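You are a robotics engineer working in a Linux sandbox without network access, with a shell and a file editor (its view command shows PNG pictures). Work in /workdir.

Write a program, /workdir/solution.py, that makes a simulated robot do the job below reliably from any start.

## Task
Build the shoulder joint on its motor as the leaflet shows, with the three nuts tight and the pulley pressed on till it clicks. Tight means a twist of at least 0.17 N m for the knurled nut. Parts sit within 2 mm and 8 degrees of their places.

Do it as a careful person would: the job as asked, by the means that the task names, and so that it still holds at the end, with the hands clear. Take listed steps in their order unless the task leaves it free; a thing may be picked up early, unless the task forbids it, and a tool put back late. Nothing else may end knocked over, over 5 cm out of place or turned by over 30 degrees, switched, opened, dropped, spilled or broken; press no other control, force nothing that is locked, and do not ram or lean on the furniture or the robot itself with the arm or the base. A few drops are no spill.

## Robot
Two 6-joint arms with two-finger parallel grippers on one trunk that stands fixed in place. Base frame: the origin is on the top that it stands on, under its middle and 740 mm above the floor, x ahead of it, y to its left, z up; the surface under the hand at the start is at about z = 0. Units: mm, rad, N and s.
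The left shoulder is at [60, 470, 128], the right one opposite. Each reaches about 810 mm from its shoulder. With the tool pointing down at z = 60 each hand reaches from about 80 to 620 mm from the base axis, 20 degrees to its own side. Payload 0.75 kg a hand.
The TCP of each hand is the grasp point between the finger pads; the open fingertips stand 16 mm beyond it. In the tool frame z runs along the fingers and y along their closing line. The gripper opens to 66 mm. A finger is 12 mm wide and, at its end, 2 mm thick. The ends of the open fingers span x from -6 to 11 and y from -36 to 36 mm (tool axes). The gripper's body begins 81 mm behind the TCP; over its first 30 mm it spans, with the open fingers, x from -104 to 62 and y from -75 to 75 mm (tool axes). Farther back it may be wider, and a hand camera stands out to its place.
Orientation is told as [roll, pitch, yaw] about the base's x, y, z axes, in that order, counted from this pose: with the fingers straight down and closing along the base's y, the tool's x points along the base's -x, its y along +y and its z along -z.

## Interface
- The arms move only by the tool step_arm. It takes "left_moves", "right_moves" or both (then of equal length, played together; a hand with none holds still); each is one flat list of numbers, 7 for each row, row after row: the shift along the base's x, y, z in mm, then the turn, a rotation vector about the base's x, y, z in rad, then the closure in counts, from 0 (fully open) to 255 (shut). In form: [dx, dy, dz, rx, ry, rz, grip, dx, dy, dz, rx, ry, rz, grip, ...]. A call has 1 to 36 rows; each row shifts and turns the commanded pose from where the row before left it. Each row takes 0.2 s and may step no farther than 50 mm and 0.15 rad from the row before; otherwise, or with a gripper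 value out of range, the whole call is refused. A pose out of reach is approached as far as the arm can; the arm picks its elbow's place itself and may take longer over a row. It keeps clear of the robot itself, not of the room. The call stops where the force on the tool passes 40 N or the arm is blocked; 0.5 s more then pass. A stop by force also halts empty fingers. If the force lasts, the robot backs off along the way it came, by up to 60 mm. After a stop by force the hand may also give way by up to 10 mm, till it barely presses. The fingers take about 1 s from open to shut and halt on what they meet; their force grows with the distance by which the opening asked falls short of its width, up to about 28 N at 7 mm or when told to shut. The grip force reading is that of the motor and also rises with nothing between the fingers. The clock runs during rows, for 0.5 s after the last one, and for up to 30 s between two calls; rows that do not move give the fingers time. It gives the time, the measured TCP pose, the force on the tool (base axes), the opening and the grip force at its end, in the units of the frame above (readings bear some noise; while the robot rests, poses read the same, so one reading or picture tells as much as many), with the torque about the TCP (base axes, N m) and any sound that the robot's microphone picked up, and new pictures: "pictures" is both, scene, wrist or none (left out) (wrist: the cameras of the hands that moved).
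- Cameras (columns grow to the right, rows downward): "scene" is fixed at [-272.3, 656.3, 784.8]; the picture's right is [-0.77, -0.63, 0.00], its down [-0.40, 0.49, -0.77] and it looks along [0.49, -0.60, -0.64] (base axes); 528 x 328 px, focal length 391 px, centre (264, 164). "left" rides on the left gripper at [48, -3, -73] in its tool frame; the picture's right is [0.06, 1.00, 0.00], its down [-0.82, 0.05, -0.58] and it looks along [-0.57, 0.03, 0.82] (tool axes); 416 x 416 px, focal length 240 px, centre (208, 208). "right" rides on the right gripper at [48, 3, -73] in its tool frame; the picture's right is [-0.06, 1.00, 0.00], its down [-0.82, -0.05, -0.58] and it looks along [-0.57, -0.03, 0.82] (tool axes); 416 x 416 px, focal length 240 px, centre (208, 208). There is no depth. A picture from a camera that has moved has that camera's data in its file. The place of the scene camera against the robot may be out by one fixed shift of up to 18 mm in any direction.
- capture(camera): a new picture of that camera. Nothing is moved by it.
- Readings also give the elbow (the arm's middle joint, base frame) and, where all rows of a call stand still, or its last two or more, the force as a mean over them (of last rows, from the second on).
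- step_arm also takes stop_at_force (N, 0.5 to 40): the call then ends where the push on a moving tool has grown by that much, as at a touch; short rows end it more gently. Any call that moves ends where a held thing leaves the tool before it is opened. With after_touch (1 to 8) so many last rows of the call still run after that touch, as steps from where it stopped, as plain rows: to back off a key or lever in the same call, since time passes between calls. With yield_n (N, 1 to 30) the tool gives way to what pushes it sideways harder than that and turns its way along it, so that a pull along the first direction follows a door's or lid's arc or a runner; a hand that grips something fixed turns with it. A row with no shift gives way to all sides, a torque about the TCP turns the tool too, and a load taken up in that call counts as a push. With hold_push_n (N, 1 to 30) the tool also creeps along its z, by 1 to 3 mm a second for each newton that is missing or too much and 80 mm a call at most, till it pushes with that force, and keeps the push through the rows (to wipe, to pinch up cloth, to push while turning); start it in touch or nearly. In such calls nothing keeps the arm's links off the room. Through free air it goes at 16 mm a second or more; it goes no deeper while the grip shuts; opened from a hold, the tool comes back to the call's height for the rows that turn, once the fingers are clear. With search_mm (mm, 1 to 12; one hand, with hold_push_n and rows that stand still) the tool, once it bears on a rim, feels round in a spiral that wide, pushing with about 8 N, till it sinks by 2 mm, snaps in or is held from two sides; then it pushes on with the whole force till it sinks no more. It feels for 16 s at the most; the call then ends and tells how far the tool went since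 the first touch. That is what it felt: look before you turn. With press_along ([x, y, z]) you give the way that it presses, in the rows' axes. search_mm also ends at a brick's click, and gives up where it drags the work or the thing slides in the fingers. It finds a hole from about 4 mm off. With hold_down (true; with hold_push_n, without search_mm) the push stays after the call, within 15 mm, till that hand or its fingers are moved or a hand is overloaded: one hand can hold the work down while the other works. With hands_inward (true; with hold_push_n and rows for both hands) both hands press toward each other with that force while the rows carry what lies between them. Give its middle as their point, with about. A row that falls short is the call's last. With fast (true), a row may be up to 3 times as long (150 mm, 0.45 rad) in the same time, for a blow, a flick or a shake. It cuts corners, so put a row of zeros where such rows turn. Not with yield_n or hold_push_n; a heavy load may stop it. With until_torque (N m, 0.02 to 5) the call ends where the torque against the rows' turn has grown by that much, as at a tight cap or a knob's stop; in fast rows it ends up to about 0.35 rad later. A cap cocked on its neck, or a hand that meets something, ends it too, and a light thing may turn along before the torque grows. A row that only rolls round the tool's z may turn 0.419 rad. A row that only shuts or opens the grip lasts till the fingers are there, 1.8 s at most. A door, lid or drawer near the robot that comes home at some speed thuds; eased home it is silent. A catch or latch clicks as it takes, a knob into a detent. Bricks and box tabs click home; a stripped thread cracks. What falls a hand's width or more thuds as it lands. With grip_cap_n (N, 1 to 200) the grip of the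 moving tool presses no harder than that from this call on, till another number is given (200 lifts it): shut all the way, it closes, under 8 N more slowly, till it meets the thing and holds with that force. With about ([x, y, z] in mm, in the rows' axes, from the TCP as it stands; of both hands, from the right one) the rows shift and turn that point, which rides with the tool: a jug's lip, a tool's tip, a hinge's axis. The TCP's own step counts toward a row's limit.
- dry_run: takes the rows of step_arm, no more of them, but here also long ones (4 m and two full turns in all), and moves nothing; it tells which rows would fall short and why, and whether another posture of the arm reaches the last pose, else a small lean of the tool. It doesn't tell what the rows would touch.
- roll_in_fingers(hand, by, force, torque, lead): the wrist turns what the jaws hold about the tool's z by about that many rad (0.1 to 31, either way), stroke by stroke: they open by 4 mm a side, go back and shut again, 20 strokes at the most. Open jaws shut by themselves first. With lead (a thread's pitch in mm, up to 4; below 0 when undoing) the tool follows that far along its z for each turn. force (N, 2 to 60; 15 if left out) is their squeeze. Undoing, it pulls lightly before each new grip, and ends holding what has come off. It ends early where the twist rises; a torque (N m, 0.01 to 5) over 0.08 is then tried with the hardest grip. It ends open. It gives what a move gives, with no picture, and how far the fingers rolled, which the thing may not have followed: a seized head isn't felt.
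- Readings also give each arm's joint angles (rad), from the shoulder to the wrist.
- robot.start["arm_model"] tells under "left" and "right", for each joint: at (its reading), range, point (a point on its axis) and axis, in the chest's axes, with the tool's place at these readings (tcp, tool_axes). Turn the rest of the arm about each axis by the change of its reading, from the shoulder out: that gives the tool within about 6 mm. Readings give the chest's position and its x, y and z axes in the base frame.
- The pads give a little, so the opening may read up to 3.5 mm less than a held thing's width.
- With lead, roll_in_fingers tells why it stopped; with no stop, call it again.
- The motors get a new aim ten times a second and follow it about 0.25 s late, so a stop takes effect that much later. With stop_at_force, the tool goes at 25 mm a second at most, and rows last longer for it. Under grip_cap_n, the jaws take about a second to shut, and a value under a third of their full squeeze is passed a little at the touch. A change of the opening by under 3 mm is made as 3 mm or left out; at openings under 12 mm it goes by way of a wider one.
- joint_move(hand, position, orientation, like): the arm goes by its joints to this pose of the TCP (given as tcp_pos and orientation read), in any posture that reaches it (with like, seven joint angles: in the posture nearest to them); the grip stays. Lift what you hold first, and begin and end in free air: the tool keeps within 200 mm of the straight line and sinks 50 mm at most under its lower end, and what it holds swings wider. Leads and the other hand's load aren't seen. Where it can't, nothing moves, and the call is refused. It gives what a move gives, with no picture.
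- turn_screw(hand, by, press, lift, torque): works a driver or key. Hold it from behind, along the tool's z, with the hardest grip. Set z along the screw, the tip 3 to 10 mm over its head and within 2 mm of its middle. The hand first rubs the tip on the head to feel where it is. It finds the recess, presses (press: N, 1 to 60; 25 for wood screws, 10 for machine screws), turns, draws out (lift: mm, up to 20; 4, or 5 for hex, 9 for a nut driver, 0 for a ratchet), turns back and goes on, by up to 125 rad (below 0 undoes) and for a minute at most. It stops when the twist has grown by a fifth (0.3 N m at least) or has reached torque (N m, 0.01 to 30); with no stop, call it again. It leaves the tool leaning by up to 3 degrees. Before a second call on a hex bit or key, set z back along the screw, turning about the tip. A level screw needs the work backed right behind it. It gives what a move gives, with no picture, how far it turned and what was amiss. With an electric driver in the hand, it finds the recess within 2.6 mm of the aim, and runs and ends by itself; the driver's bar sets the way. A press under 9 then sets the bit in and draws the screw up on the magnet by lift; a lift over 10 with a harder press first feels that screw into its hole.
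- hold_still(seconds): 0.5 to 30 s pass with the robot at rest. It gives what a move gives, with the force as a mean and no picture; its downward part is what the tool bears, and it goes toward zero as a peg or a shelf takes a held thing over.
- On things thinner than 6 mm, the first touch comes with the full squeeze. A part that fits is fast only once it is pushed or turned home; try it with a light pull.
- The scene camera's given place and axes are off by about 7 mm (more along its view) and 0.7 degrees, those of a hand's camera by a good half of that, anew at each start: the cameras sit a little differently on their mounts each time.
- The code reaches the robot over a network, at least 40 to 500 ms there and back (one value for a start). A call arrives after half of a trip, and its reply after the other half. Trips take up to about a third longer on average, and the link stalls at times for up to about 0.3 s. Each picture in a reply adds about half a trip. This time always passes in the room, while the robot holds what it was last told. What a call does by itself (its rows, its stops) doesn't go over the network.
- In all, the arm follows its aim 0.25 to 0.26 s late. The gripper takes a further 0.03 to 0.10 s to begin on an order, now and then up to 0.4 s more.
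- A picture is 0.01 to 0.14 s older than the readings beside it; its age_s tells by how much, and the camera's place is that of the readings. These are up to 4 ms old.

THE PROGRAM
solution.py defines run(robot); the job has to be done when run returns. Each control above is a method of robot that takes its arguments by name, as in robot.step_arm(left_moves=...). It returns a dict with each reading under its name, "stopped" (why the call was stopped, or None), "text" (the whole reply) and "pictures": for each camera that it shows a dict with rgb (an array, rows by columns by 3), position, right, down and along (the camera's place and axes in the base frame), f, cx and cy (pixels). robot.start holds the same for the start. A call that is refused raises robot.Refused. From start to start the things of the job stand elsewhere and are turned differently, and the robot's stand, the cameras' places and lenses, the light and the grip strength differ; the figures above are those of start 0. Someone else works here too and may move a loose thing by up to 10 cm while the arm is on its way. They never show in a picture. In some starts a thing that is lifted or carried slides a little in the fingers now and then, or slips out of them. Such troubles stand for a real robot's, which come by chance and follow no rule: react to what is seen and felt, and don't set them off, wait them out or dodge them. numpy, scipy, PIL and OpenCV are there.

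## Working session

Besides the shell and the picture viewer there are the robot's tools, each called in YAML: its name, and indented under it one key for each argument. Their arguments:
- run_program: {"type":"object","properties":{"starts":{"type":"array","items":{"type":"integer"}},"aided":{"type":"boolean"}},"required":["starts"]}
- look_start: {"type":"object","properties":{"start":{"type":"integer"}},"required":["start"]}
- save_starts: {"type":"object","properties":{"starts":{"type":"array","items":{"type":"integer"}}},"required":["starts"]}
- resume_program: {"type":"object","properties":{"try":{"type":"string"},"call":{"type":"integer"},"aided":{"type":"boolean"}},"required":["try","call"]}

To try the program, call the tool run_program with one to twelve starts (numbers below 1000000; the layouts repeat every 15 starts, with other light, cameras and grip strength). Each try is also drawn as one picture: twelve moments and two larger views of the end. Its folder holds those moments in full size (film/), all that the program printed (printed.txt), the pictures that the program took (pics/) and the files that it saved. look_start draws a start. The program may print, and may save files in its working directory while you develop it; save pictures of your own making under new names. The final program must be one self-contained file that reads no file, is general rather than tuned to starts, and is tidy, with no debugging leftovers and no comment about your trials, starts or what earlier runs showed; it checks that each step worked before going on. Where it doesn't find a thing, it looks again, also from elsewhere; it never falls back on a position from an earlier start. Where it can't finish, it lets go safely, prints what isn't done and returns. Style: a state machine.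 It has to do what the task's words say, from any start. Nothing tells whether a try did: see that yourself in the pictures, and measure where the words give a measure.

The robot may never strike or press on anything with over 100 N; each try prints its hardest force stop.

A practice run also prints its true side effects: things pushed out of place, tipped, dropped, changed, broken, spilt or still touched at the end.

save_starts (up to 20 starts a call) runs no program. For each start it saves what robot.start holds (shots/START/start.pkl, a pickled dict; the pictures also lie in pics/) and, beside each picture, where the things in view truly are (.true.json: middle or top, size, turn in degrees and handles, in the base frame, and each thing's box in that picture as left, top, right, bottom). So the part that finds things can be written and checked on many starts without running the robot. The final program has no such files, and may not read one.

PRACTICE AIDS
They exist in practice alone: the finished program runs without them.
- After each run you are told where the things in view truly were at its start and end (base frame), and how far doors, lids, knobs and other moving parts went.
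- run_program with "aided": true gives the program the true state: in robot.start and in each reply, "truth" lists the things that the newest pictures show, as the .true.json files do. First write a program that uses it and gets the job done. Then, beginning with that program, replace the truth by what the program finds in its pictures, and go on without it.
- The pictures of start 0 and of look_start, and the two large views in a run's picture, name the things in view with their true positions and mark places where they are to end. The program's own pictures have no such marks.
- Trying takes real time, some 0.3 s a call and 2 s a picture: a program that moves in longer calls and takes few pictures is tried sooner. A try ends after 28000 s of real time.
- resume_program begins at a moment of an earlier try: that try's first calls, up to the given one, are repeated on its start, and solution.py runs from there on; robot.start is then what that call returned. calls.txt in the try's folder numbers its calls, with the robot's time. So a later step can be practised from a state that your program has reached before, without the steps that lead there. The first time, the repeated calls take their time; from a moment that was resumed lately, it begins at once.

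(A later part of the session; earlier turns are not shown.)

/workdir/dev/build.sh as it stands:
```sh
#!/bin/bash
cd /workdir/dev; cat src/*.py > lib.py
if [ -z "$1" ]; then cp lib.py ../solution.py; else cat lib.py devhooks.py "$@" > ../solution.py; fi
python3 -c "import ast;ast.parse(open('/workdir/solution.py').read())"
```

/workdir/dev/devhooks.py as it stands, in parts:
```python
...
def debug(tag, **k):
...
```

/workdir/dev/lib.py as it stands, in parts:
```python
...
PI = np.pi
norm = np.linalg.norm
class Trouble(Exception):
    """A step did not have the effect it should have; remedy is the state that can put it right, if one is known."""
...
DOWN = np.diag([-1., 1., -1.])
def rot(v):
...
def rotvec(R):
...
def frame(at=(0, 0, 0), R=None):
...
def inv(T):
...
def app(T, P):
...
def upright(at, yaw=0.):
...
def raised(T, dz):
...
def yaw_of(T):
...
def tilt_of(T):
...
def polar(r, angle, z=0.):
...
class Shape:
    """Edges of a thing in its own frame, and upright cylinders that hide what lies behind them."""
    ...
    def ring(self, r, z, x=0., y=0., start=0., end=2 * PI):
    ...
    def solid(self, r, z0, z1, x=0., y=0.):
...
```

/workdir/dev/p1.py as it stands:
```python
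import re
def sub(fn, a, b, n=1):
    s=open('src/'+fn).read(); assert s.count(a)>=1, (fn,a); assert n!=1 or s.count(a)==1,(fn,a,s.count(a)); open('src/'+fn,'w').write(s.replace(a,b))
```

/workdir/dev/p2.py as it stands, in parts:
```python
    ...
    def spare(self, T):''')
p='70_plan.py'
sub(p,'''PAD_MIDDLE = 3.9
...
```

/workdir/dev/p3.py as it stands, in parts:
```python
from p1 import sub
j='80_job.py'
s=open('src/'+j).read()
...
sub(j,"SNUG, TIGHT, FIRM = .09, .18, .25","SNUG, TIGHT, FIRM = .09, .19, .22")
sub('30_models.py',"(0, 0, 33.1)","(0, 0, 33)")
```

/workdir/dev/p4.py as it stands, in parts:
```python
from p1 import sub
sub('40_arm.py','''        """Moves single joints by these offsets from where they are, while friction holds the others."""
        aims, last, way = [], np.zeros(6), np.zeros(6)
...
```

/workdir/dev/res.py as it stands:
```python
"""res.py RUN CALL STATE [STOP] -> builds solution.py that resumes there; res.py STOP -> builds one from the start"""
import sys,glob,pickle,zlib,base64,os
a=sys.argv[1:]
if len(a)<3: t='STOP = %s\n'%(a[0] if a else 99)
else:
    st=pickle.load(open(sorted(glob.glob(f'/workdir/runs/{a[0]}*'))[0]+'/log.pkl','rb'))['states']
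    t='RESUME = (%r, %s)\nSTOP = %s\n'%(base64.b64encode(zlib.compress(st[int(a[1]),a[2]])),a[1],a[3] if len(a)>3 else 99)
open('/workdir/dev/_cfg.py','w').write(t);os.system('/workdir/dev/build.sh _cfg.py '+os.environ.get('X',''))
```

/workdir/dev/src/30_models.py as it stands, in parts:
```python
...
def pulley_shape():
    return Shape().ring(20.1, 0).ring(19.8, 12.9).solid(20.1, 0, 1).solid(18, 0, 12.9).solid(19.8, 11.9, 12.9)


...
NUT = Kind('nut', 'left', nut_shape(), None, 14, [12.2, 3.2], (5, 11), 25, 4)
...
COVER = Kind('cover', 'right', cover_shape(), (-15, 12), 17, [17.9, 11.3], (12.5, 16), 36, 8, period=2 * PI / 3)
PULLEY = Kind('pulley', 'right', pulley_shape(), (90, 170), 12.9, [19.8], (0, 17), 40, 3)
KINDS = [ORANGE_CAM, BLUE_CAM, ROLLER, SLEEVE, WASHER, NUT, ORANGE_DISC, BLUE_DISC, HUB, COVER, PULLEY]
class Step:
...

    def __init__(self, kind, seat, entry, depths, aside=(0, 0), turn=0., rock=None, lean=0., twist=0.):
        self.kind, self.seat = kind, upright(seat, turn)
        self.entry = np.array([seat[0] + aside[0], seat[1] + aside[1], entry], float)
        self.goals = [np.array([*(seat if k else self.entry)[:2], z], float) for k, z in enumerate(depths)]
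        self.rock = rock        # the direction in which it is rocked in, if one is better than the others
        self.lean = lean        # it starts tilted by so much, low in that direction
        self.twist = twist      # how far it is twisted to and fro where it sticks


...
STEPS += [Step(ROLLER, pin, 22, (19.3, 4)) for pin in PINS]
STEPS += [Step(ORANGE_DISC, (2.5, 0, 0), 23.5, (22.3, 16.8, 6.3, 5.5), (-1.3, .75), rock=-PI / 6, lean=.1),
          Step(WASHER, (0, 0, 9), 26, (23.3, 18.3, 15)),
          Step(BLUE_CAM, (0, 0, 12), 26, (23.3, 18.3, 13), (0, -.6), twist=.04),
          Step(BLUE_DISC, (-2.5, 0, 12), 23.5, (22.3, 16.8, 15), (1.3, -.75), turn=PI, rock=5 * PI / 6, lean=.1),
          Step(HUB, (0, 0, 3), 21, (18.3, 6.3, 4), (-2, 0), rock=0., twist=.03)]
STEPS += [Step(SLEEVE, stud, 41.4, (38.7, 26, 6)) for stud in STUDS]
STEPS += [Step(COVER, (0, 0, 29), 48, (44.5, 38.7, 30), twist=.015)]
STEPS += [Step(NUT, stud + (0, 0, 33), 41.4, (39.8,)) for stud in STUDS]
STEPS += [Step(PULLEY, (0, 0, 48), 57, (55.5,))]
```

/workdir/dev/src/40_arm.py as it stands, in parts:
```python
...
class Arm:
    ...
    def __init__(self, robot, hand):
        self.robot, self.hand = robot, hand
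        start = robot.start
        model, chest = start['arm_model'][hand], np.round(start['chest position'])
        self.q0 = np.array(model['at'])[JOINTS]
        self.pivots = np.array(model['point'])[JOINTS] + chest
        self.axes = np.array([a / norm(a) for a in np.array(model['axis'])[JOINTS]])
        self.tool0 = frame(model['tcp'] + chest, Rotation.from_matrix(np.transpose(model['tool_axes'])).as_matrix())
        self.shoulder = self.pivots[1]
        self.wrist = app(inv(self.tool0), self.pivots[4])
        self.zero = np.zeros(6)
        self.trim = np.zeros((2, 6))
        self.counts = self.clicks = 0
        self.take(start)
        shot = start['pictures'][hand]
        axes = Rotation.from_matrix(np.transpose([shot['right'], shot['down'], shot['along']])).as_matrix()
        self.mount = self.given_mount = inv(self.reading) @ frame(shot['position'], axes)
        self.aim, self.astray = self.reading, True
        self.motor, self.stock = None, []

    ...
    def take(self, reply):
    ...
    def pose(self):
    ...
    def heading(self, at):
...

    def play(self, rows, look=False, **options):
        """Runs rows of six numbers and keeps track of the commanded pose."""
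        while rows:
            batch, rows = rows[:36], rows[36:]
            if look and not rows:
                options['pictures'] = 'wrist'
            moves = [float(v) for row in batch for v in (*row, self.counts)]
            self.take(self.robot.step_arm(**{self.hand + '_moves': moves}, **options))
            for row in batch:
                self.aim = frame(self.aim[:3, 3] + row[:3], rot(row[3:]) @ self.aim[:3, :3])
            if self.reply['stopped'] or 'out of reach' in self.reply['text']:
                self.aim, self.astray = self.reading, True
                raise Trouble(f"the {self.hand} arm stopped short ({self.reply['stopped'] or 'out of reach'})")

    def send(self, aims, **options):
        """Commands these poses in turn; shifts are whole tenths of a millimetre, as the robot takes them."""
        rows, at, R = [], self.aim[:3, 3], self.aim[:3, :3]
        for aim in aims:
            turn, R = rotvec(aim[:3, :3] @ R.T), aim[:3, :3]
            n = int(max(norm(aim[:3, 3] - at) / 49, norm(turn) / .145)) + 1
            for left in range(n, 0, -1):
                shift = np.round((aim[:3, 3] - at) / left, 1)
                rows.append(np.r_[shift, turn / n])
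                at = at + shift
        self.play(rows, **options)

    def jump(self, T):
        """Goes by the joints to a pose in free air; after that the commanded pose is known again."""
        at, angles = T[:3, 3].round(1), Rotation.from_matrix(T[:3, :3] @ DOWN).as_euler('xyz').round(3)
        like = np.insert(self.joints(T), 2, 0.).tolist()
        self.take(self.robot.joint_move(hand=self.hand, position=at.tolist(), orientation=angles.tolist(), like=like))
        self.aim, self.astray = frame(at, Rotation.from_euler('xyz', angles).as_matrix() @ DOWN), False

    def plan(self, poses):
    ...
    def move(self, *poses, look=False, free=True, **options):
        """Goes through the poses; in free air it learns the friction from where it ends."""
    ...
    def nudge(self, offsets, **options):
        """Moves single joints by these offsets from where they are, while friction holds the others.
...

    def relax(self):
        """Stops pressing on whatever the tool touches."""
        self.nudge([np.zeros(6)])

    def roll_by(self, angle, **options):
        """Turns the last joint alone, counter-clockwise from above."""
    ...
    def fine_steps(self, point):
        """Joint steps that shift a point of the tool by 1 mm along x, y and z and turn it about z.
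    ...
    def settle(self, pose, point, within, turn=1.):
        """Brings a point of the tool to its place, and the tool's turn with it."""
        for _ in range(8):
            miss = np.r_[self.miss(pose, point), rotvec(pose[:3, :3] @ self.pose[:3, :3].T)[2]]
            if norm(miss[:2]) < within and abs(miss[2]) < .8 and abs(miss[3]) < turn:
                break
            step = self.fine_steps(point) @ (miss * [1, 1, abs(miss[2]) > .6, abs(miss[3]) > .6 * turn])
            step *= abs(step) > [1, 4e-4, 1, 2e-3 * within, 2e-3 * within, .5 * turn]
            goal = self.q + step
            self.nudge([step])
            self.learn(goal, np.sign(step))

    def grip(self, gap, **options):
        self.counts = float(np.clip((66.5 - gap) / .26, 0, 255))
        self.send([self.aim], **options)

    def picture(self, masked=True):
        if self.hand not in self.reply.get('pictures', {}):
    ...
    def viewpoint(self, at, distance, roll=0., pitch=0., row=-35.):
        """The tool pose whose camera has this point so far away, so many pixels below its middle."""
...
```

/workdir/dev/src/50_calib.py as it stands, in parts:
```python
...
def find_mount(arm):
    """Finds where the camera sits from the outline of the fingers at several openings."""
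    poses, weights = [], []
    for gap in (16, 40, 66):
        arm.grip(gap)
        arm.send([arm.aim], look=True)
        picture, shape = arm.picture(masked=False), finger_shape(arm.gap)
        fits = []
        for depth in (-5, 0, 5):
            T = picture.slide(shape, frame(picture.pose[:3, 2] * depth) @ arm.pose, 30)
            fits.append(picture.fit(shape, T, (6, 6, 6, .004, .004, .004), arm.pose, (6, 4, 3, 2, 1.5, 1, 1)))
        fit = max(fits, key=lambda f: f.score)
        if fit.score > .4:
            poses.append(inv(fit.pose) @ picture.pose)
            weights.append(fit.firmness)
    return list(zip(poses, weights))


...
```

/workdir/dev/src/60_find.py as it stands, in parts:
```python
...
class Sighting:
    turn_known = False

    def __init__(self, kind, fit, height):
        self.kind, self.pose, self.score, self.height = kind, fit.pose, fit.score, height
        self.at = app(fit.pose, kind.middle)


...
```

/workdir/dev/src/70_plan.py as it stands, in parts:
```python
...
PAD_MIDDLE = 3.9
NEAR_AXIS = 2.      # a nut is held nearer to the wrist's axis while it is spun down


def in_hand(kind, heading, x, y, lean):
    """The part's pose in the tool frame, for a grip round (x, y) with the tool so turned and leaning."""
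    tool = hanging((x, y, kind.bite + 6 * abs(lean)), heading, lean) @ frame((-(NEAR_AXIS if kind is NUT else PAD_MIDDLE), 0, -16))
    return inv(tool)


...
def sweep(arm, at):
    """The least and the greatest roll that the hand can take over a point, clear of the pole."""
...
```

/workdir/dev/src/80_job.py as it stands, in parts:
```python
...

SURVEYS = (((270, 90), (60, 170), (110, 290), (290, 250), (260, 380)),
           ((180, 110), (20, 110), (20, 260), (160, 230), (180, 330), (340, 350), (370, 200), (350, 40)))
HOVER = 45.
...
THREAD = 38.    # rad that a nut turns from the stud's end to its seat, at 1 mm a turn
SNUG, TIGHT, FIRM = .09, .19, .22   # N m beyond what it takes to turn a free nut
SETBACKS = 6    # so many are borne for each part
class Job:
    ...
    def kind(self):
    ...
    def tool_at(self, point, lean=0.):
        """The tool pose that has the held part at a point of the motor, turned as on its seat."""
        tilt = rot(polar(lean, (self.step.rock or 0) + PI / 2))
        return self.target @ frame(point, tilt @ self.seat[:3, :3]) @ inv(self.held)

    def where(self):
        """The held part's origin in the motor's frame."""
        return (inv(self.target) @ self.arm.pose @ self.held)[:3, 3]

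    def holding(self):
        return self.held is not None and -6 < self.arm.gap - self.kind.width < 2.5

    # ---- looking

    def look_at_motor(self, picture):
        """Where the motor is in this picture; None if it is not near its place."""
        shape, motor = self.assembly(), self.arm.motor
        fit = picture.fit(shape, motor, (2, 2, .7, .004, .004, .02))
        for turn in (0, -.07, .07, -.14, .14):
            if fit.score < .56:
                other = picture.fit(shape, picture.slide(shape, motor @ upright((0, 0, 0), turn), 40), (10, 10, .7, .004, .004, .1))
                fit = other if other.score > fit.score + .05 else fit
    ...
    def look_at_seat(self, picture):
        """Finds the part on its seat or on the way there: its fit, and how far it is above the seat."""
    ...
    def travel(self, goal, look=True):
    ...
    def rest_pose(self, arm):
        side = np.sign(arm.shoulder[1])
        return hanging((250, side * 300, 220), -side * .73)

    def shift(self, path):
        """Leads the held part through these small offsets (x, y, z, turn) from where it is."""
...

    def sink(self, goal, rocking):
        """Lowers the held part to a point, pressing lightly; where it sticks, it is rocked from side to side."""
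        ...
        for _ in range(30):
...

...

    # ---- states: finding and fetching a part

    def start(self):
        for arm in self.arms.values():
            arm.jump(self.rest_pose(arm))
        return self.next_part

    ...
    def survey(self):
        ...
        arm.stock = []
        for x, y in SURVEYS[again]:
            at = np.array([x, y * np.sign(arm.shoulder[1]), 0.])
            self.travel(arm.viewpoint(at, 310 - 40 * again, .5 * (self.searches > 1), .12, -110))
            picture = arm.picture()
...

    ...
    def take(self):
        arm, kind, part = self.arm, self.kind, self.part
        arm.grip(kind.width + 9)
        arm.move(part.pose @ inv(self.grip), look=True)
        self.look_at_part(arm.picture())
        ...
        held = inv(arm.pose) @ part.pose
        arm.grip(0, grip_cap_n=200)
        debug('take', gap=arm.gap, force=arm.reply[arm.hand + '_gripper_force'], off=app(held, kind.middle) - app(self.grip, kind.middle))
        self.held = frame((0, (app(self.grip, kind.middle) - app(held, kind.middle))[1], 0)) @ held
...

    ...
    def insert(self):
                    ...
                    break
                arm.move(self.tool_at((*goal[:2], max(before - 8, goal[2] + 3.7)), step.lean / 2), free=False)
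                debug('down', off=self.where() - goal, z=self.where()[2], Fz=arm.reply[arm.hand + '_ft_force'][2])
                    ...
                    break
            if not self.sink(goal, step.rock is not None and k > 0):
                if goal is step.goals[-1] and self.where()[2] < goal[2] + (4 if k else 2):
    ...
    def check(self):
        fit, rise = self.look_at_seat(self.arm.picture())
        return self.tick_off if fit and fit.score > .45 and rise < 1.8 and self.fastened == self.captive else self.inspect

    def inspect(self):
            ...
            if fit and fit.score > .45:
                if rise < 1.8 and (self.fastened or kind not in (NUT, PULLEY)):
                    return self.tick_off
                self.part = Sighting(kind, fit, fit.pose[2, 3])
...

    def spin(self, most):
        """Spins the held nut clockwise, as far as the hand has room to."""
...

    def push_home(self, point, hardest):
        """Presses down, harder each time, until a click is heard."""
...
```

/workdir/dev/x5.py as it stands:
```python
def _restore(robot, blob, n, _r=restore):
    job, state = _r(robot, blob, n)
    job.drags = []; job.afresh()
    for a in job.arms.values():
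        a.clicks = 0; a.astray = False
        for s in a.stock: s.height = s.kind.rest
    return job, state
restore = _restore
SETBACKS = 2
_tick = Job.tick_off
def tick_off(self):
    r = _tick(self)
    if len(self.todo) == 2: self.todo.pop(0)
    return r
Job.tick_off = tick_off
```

View /workdir/tmp/m.png

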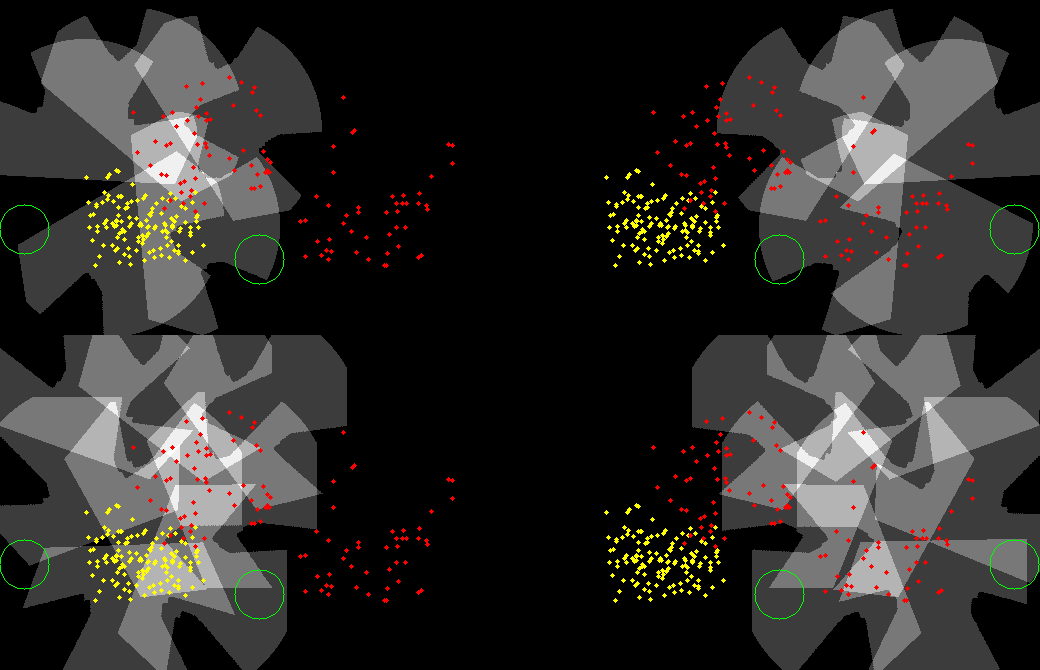

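```bash
cd /workdir/dev; cp -r src src_024; cat > p5.py <<'E'
from p1 import sub
# ---- arm: queued rows
sub('40_arm.py', "        self.counts = self.clicks = 0\n", "        self.counts = self.clicks = 0\n        self.queue = []\n")
s=open('src/40_arm.py').read()
a=s.index("    def play(self");b=s.index("    def send(self")
s=s[:a]+'''    def play(self, rows, look=False, more=False):
        """Runs rows of six numbers and keeps track of the commanded pose; with more, they wait for the next rows."""
        for row in rows:
            self.aim = frame(self.aim[:3, 3] + row[:3], rot(row[3:]) @ self.aim[:3, :3])
            self.queue.append([*map(float, row), self.counts])
        rows, self.queue = ([], self.queue) if more else (self.queue, [])
        while rows:
            batch, rows = rows[:36], rows[36:]
            options = {'pictures': 'wrist'} if look and not rows else {}
            self.take(self.robot.step_arm(**{self.hand + '_moves': sum(batch, [])}, **options))
            if self.reply['stopped'] or 'out of reach' in self.reply['text']:
                self.aim, self.astray = self.reading, True
                raise Trouble(f"the {self.hand} arm stopped short ({self.reply['stopped'] or 'out of reach'})")

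'''+s[b:]
open('src/40_arm.py','w').write(s)
sub('40_arm.py', '''        self.aim, self.astray = frame(at, Rotation.from_euler('xyz', angles).as_matrix() @ DOWN), False
''', '''        self.aim, self.queue = frame(at, Rotation.from_euler('xyz', angles).as_matrix() @ DOWN), []
        if norm(self.reading[:3, 3] - at) > 25:
            self.aim = self.reading
            raise Trouble(f'the {self.hand} arm did not get to its place')
        self.astray = False

    def bend(self):
        """Draws the tool in towards the shoulder if the elbow is nearly straight."""
        if self.q[2] < .8:
            self.play([np.r_[polar(-20, self.heading(self.reading[:3, 3])), 0, 0, 0]] * 4)
''')
sub('40_arm.py', '''    def relax(self):
        """Stops pressing on whatever the tool touches."""
        self.nudge([np.zeros(6)])
''', '''    def relax(self):
        """Begins the next move by no longer pressing on whatever the tool touches."""
        self.nudge([np.zeros(6)], more=True)
''')
sub('40_arm.py', '''        for _ in range(8):
            miss = np.r_[self.miss(pose, point), rotvec(pose[:3, :3] @ self.pose[:3, :3].T)[2]]
            if norm(miss[:2]) < within and abs(miss[2]) < .8 and abs(miss[3]) < turn:
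                break
            step = self.fine_steps(point) @ (miss * [1, 1, abs(miss[2]) > .6, abs(miss[3]) > .6 * turn])''',
'''        for patience in np.linspace(1, 1.7, 8):
            miss = np.r_[self.miss(pose, point), rotvec(pose[:3, :3] @ self.pose[:3, :3].T)[2]]
            if max(norm(miss[:2]) / within, abs(miss[2]) / .9, abs(miss[3]) / turn) < patience:
                break
            step = self.fine_steps(point) @ (miss * [1, 1, abs(miss[2]) > .7, abs(miss[3]) > .6 * turn])''')
sub('40_arm.py', "        self.send([self.aim], **options)\n\n    def picture", "        self.send([self.aim] * 2, **options)\n\n    def picture")
sub('50_calib.py', "        arm.grip(gap)\n        arm.send([arm.aim], look=True)\n", "        arm.grip(gap, look=True)\n")
# ---- models
sub('30_models.py', "Shape().ring(20.1, 0).ring(19.8, 12.9).solid(20.1, 0, 1).solid(18, 0, 12.9).solid(19.8, 11.9, 12.9)", "Shape().ring(19.85, 0).ring(19.8, 14.3).solid(19.85, 0, 1).solid(17.8, 0, 14.3).solid(19.8, 12.8, 14.3)")
sub('30_models.py', "(90, 170), 12.9,", "(90, 170), 14.3,")
sub('60_find.py', "    turn_known = False\n\n", "")
sub('70_plan.py', "NEAR_AXIS = 2.      # a nut is held nearer to the wrist's axis while it is spun down\n", "")
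sub('70_plan.py', "frame((-(NEAR_AXIS if kind is NUT else PAD_MIDDLE), 0, -16))", "frame((-PAD_MIDDLE, 0, -16))")
# ---- job
J='80_job.py'
sub(J, '''SURVEYS = (((270, 90), (60, 170), (110, 290), (290, 250), (260, 380)),
           ((180, 110), (20, 110), (20, 260), (160, 230), (180, 330), (340, 350), (370, 200), (350, 40)))''',
'''SURVEYS = (((270, 90, 0), (70, 170, 0), (50, 290, -1.1), (130, 290, 0), (290, 250, 0), (260, 380, 0)),
           ((180, 110, 0), (75, 180, -.3), (40, 270, -1.4), (100, 260, 0), (180, 330, 0), (340, 350, 0), (370, 200, 0), (330, 50, 0)))''')
sub(J, '''        for x, y in SURVEYS[again]:
            at = np.array([x, y * np.sign(arm.shoulder[1]), 0.])
            self.travel(arm.viewpoint(at, 310 - 40 * again, .5 * (self.searches > 1), .12, -110))''',
'''        side = np.sign(arm.shoulder[1])
        for x, y, roll in SURVEYS[again]:
            at = np.array([x, y * side, 0.])
            self.travel(arm.viewpoint(at, 310 - 40 * again, side * (roll + .5 * (self.searches > 1)), .12, -110))''')
sub(J, "            arm.jump(self.rest_pose(arm))\n", "            arm.bend()\n            arm.jump(self.rest_pose(arm))\n")
s=open('src/'+J).read()
a=s.index("    def sink(self");b=s.index("    # ---- states: finding")
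s=s[:a]+'''    def sink(self, goal, stirring):
        """Lowers the held part to a point, pressing lightly; where it sticks, it is stirred round in a small circle."""
        step, rounds = self.step, 0
        for _ in range(30):
            miss = goal - self.where()
            if miss[2] > -.7 or rounds == step.rounds or not self.holding():
                break
            turn = rotvec(self.tool_at(goal)[:3, :3] @ self.arm.pose[:3, :3].T)[2] * bool(self.kind.period)
            if stirring:
                path = []
                for k in range(13):
                    x, y, _ = miss + polar(step.stir * min(1, (k + 1) / 2, (12 - k) / 3), step.low_side + (-1) ** rounds * k * PI / 5)
                    twist = step.twist * (0, 1, -1)[rounds % 3] * min(1, 12 - k)
                    path.append((x, y, -min(3.5, 2 + .5 * rounds) * min(1, (k + 1) / 2), turn + twist))
                self.shift(path)
            else:
                self.shift([(miss[0], miss[1], max(miss[2] - .5, -5) * k, turn) for k in (.3, .7, 1)])
            sunk = (goal - self.where() - miss)[2]
            debug('rock' if stirring else 'sink', off=self.where() - goal, z=self.where()[2], Fz=self.arm.reply[self.arm.hand + '_ft_force'][2])
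            rounds += stirring
            stirring = sunk < 1.2 or (stirring and step.lean > 0)
        return self.where()[2] < goal[2] + .7

    def let_go(self):
        arm = self.arm
        arm.relax()
        arm.grip(max(arm.gap, self.kind.width + 5), more=True)
        self.held = None
        arm.move(raised(arm.pose, 15), raised(arm.pose, HOVER), free=False, more=True)
        arm.grip(66.5, look=True)

'''+s[b:]
a=s.index("    def spin(self");b=s.index("    def push_home(self")
s=s[:a]+'''    def room_to_turn(self):
        return max(0, self.arm.roll - sweep(self.arm, self.arm.pose[:3, 3])[0])

    def wind(self, turn, press=0.):
        """Turns the held nut clockwise by a little, round its own axis."""
        self.shift([(0, 0, -press, -turn * k) for k in (.4, .8, 1)])
        self.turn_left -= turn

    def catch_thread(self):
        """Gives the nut its first turn, then pulls lightly to feel that the thread holds it."""
        self.turn_left, self.captive = THREAD, True
        for _ in range(3):
            self.wind(min(.4, self.room_to_turn()), 1.)
            debug('wind', off=self.where() - self.step.seat[:3, 3], twist=self.arm.twist, Fz=self.arm.reply['left_ft_force'][2])
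        before = self.where()[2]
        self.shift([(0, 0, 2, 0), (0, 0, 4.5, 0)])
        debug('pull', rose=self.where()[2] - before, Fz=self.arm.reply['left_ft_force'][2])
        if self.where()[2] - before > 2.2 or not self.holding():
            self.captive = False
            raise Trouble('the thread has not taken the nut')
        return self.regrip

    def reach_nut(self):
        """Brings the open fingers back round a nut that is on its stud."""
        arm, self.captive, self.fastened = self.arm, True, False
        nut = app(arm.motor @ self.step.seat, (0, 0, max(0, self.turn_left) / (2 * PI)))
        tool = upright(nut, arm.heading(nut)) @ inv(in_hand(NUT, 0, 0, 0, 0))
        self.travel(raised(tool, HOVER))
        arm.grip(NUT.width + 17, more=True)
        arm.move(tool)
        return self.regrip

    def regrip(self):
        """Opens, turns the hand back and looks how far the nut has come.

        It is then taken near the wrist's axis to be spun, or in the middle of the pads to be tightened."""
        arm = self.arm
        self.strokes += 1
        if self.strokes > 30:
            raise Trouble('the nut does not run down its thread', self.give_up)
        arm.relax()
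        arm.grip(NUT.width + 17, more=True)
        self.held = None
        arm.roll_by(sweep(arm, arm.pose[:3, 3])[1] - arm.roll, look=True)
        fit, rise = self.look_at_seat(arm.picture())
        if fit is None:
            raise Trouble('the motor is not where it was', self.relocate)
        if fit.score > .45:
            self.turn_left += .4 * (2 * PI * rise - self.turn_left)
        nut = upright(app(fit.pose, (0, 0, max(0, self.turn_left) / (2 * PI) - rise)), yaw_of(arm.pose))
        along = .3 if self.turn_left > 4 else PAD_MIDDLE
        tool = nut @ inv(frame((along, 0, 16 + NUT.bite), DOWN))
        if tilt_of(arm.pose) > .035 or norm(arm.miss(tool)) > 5:
            arm.move(tool)
        arm.settle(tool, np.array([along, 0, 10]), .8)
        held = inv(arm.pose) @ nut
        arm.relax()
        arm.grip(0, more=True)
        self.held, self.target = frame((0, -held[1, 3], 0)) @ held, arm.motor
        debug('regrip', left=self.turn_left, held=held[:3, 3], tilt=np.degrees(tilt_of(arm.pose)))
        return self.tighten if along == PAD_MIDDLE else self.run_down

    def run_down(self):
        """Spins the nut clockwise as far as the hand has room to, but not quite to its seat."""
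        arm, turn = self.arm, min(self.room_to_turn(), self.turn_left - 2.5)
        arm.roll_by(-turn)
        debug('spin', turn=turn, left=self.turn_left - turn, twist=arm.twist, gap=arm.gap, off=self.where() - self.step.seat[:3, 3])
        if not self.holding():
            raise Trouble('the fingers missed the nut')
        self.turn_left -= turn
        self.drags.append(arm.twist)
        return self.regrip

    def tighten(self):
        """Turns the nut on, in small steps once it bears, until it resists firmly.

        A seated nut makes the pads ride over its knurls, so the twist swells and ebbs; its peak is what counts."""
        arm, felt = self.arm, []
        for _ in range(30):
            turn = .08 if felt else .3
            if self.room_to_turn() < (.01 if felt else turn):
                break
            self.wind(turn)
            if not self.holding():
                raise Trouble('the fingers missed the nut')
            twist = arm.twist - np.median(self.drags)
            debug('turn', twist=twist, raw=arm.twist, left=self.turn_left, gap=arm.gap, off=self.where() - self.step.seat[:3, 3], roll=arm.roll)
            if felt or twist > SNUG:
                felt.append(twist)
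            if max(felt[:-3], default=0) > FIRM or len(felt) == 12:
                break
        self.fastened = max(felt, default=0) > TIGHT and len(felt) > 3
        return self.release if self.fastened else self.regrip

'''+s[b:]
open('src/'+J,'w').write(s)
sub(J, "SNUG, TIGHT, FIRM = .09, .19, .22", "SNUG, TIGHT, FIRM = .09, .19, .21")
sub(J, "        arm.grip(kind.width + 9)\n", "        arm.grip(kind.width + 9, more=True)\n")
sub(J, '''        arm.grip(0, grip_cap_n=200)
        debug('take', gap=arm.gap, force=arm.reply[arm.hand + '_gripper_force'], off=app(held, kind.middle) - app(self.grip, kind.middle))''',
'''        arm.grip(0, more=True)
        debug('take', off=app(held, kind.middle) - app(self.grip, kind.middle))''')
sub(J, "polar(lean, (self.step.rock or 0) + PI / 2)", "polar(lean, self.step.low_side + PI / 2)")
sub(J, "            if not self.sink(goal, step.rock is not None and k > 0):", "            if not self.sink(goal, step.lean > 0 and k > 0):")
sub(J, "goal[2] + 3.7)), step.lean / 2), free=False)", "goal[2] + 3.7)), .7 * step.lean), free=False)")
sub(J, "fit and fit.score > .45 and rise < 1.8 and self.fastened == self.captive else", "fit and fit.score > .45 and self.is_home(rise) else")
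sub(J, "                if rise < 1.8 and (self.fastened or kind not in (NUT, PULLEY)):\n", "                if self.is_home(rise):\n")
sub(J, "    # ---- looking\n", '''    def is_home(self, rise):
        return self.fastened and rise < 2.5 if self.kind in (NUT, PULLEY) else rise < 1.8

    # ---- looking
''')
sub('30_models.py', "aside=(0, 0), turn=0., rock=None, lean=0., twist=0.):", "aside=(0, 0), turn=0., lean=0., low_side=0., stir=2.2, twist=0., rounds=7):")
sub('30_models.py', '''        self.rock = rock        # the direction in which it is rocked in, if one is better than the others
        self.lean = lean        # it starts tilted by so much, low in that direction
        self.twist = twist      # how far it is twisted to and fro where it sticks
''', '''        self.lean, self.low_side = lean, low_side   # it starts tilted by so much, low in that direction
        self.stir, self.twist = stir, twist         # where it sticks, it is stirred and twisted by so much,
        self.rounds = rounds                        # for so many rounds at the most
''')
sub('30_models.py', "rock=-PI / 6, lean=.1)", "lean=.1, low_side=-PI / 6, stir=2.4, rounds=9)")
sub('30_models.py', "rock=5 * PI / 6, lean=.1)", "lean=.1, low_side=5 * PI / 6, stir=2.4, rounds=9)")
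sub('30_models.py', "(-2, 0), rock=0., twist=.03)", "(-2, 0), twist=.03)")
sub('30_models.py', "41.4, (39.8,))", "41.4, (39.8,), stir=1.8, rounds=2)")
sub('30_models.py', "57, (55.5,))", "57, (55.5,), rounds=3)")
E
python3 p5.py && python3 res.py && python3 ins.py 024 hub | head -70
```

```text
024_start0 
  312 cost 1 roll -0.4 lean 0.00  
    323 H s(-0.8,0.2)19.4 s(0.4,0.4)17.7 d(-0.4,-1.5)9.6 r(1.3,-0.1)7.9 r(-0.2,-0.0)6.5 r(0.9,-0.0)5.5 r(0.0,0.0)5.5 r(1.0,-0.2)4.1 check 0.79 [-0.   0.3 -0.2 -0.  -0.8 -0. ]
024_start1 
  301 cost 28 roll 0.1 lean 0.14  
    310 H s(0.2,0.2)19.2 s(-0.3,0.6)17.6 d(-0.0,-0.4)8.6 r(1.0,0.5)7.9 r(-0.4,-0.2)6.0 r(0.6,-0.3)4.1 check 0.86 [ 0.   0.2 -0.1 -0.2 -0.6 -0. ]
024_start13 
  296 cost 1 roll -0.2 lean 0.00  
    313 H s(0.9,0.3)17.7 d(0.1,0.9)10.1 r(1.8,0.1)7.7 r(-0.7,0.2)7.3 r(0.9,0.2)5.3 r(1.3,0.1)4.1 check 0.79 [-0.   0.3  0.2  0.1 -0.8 -0. ]
024_start14 
  323 cost 43 roll -0.2 lean 0.21  
    335 H s(-1.7,0.3)20.1 s(-1.6,0.2)19.7 r(2.8,0.1)15.9 d(-0.3,-0.4)10.0 r(1.3,0.1)7.6 r(-0.0,-0.2)6.0 r(0.9,-0.1)4.1 check 0.78 [-0.   0.2  0.3  0.7 -0.8  0. ]
024_start5 
  313 cost 1 roll -0.2 lean 0.00  
    324 H s(-0.7,0.9)18.7 d(-0.3,-1.3)10.3 r(1.3,0.2)8.1 r(-1.5,-0.0)7.8 r(0.7,-0.1)5.0 r(0.7,0.1)4.4 check 0.79 [-0.1  0.1 -0.1  0.4 -0.9 -0. ]
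024_start6 
  345 cost 1 roll -0.3 lean 0.00  
    356 H s(-0.6,0.2)19.9 s(-1.1,0.7)17.8 d(-0.0,0.3)10.5 r(1.4,0.7)9.4 r(-1.3,1.0)8.4 r(0.6,0.2)6.6 r(0.8,0.0)5.1 r(-0.0,0.5)4.2 check 0.77 [-0.1  0.3 -0.2  0.2 -0.9 -0. ]
```

```bash
cd /workdir/dev; sed -i 's/a.clicks = 0; a.astray = False/a.clicks = 0; a.astray = False; a.queue = []/' x5.py; echo 'MAX_REAL = 1200' >> x5.py; X=x5.py python3 res.py 019_start7 168 choose; nohup sh -c 'for i in $(seq 1 60); do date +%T; top -b -n 2 -d 10 | grep -A6 "PID USER" | tail -6 | cut -c1-90; sleep 5; done' > /workdir/tmp/top.txt 2>&1 &
```

```text
(no output)
```

resume_program:
  try: "019_start7"
  call: 168

```text
start 7: the program ran to its end; ended at 705 s after 159 calls; force stops 0; side effects: none; picture: runs/026_start7/film.png
truly, at the start (base frame, mm): shoulder motor middle [188.0, 17.0, 43.0], turned -83.0 degrees; brass roller middle [28.0, 312.0, 19.0], turned -96.0 degrees; brass roller middle [23.0, 263.0, 19.0], turned -96.0 degrees; brass roller middle [18.0, 213.0, 19.0], turned -96.0 degrees; brass roller middle [12.0, 163.0, 19.0], turned -96.0 degrees; brass roller middle [78.0, 307.0, 19.0], turned -96.0 degrees; brass roller middle [73.0, 257.0, 19.0], turned -96.0 degrees; spacer sleeve middle [67.0, 208.0, 23.0], turned -96.0 degrees; spacer sleeve middle [62.0, 158.0, 23.0], turned -96.0 degrees; spacer sleeve middle [128.0, 302.0, 23.0], turned -96.0 degrees; nylon washer middle [112.0, 153.0, 17.0], turned -96.0 degrees; orange cam middle [321.0, 118.0, 5.0], turned -89.0 degrees; orange lobed disc middle [126.0, -114.0, 5.0], turned -99.0 degrees; blue cam middle [364.0, 61.0, 5.0], turned -70.0 degrees; blue lobed disc middle [112.0, -273.0, 5.0], turned -102.0 degrees; three-armed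 cover middle [325.0, -167.0, 9.0], turned -70.0 degrees
truly, at the end (base frame, mm): shoulder motor middle [185.0, 19.0, 43.0], turned -84.0 degrees; brass roller middle [28.0, 313.0, 19.0], turned -96.0 degrees; brass roller middle [23.0, 264.0, 19.0], turned -96.0 degrees; brass roller middle [18.0, 214.0, 19.0], turned -96.0 degrees; brass roller middle [13.0, 164.0, 19.0], turned -96.0 degrees; brass roller middle [77.0, 308.0, 19.0], turned -96.0 degrees; brass roller middle [72.0, 259.0, 19.0], turned -96.0 degrees; spacer sleeve middle [232.0, 53.0, 58.0], turned -70.0 degrees; spacer sleeve middle [191.0, -39.0, 58.0], turned -80.0 degrees; spacer sleeve middle [132.0, 42.0, 59.0], turned -92.0 degrees; nylon washer middle [112.0, 154.0, 17.0], turned -96.0 degrees; orange cam middle [321.0, 118.0, 5.0], turned -89.0 degrees; orange lobed disc middle [126.0, -114.0, 5.0], turned -99.0 degrees; blue cam middle [364.0, 61.0, 5.0], turned -70.0 degrees; blue lobed disc middle [112.0, -273.0, 5.0], turned -102.0 degrees; output hub middle [185.0, 19.0, 74.0], turned -157.0 degrees
The joint is built.
done 8 real 711
```

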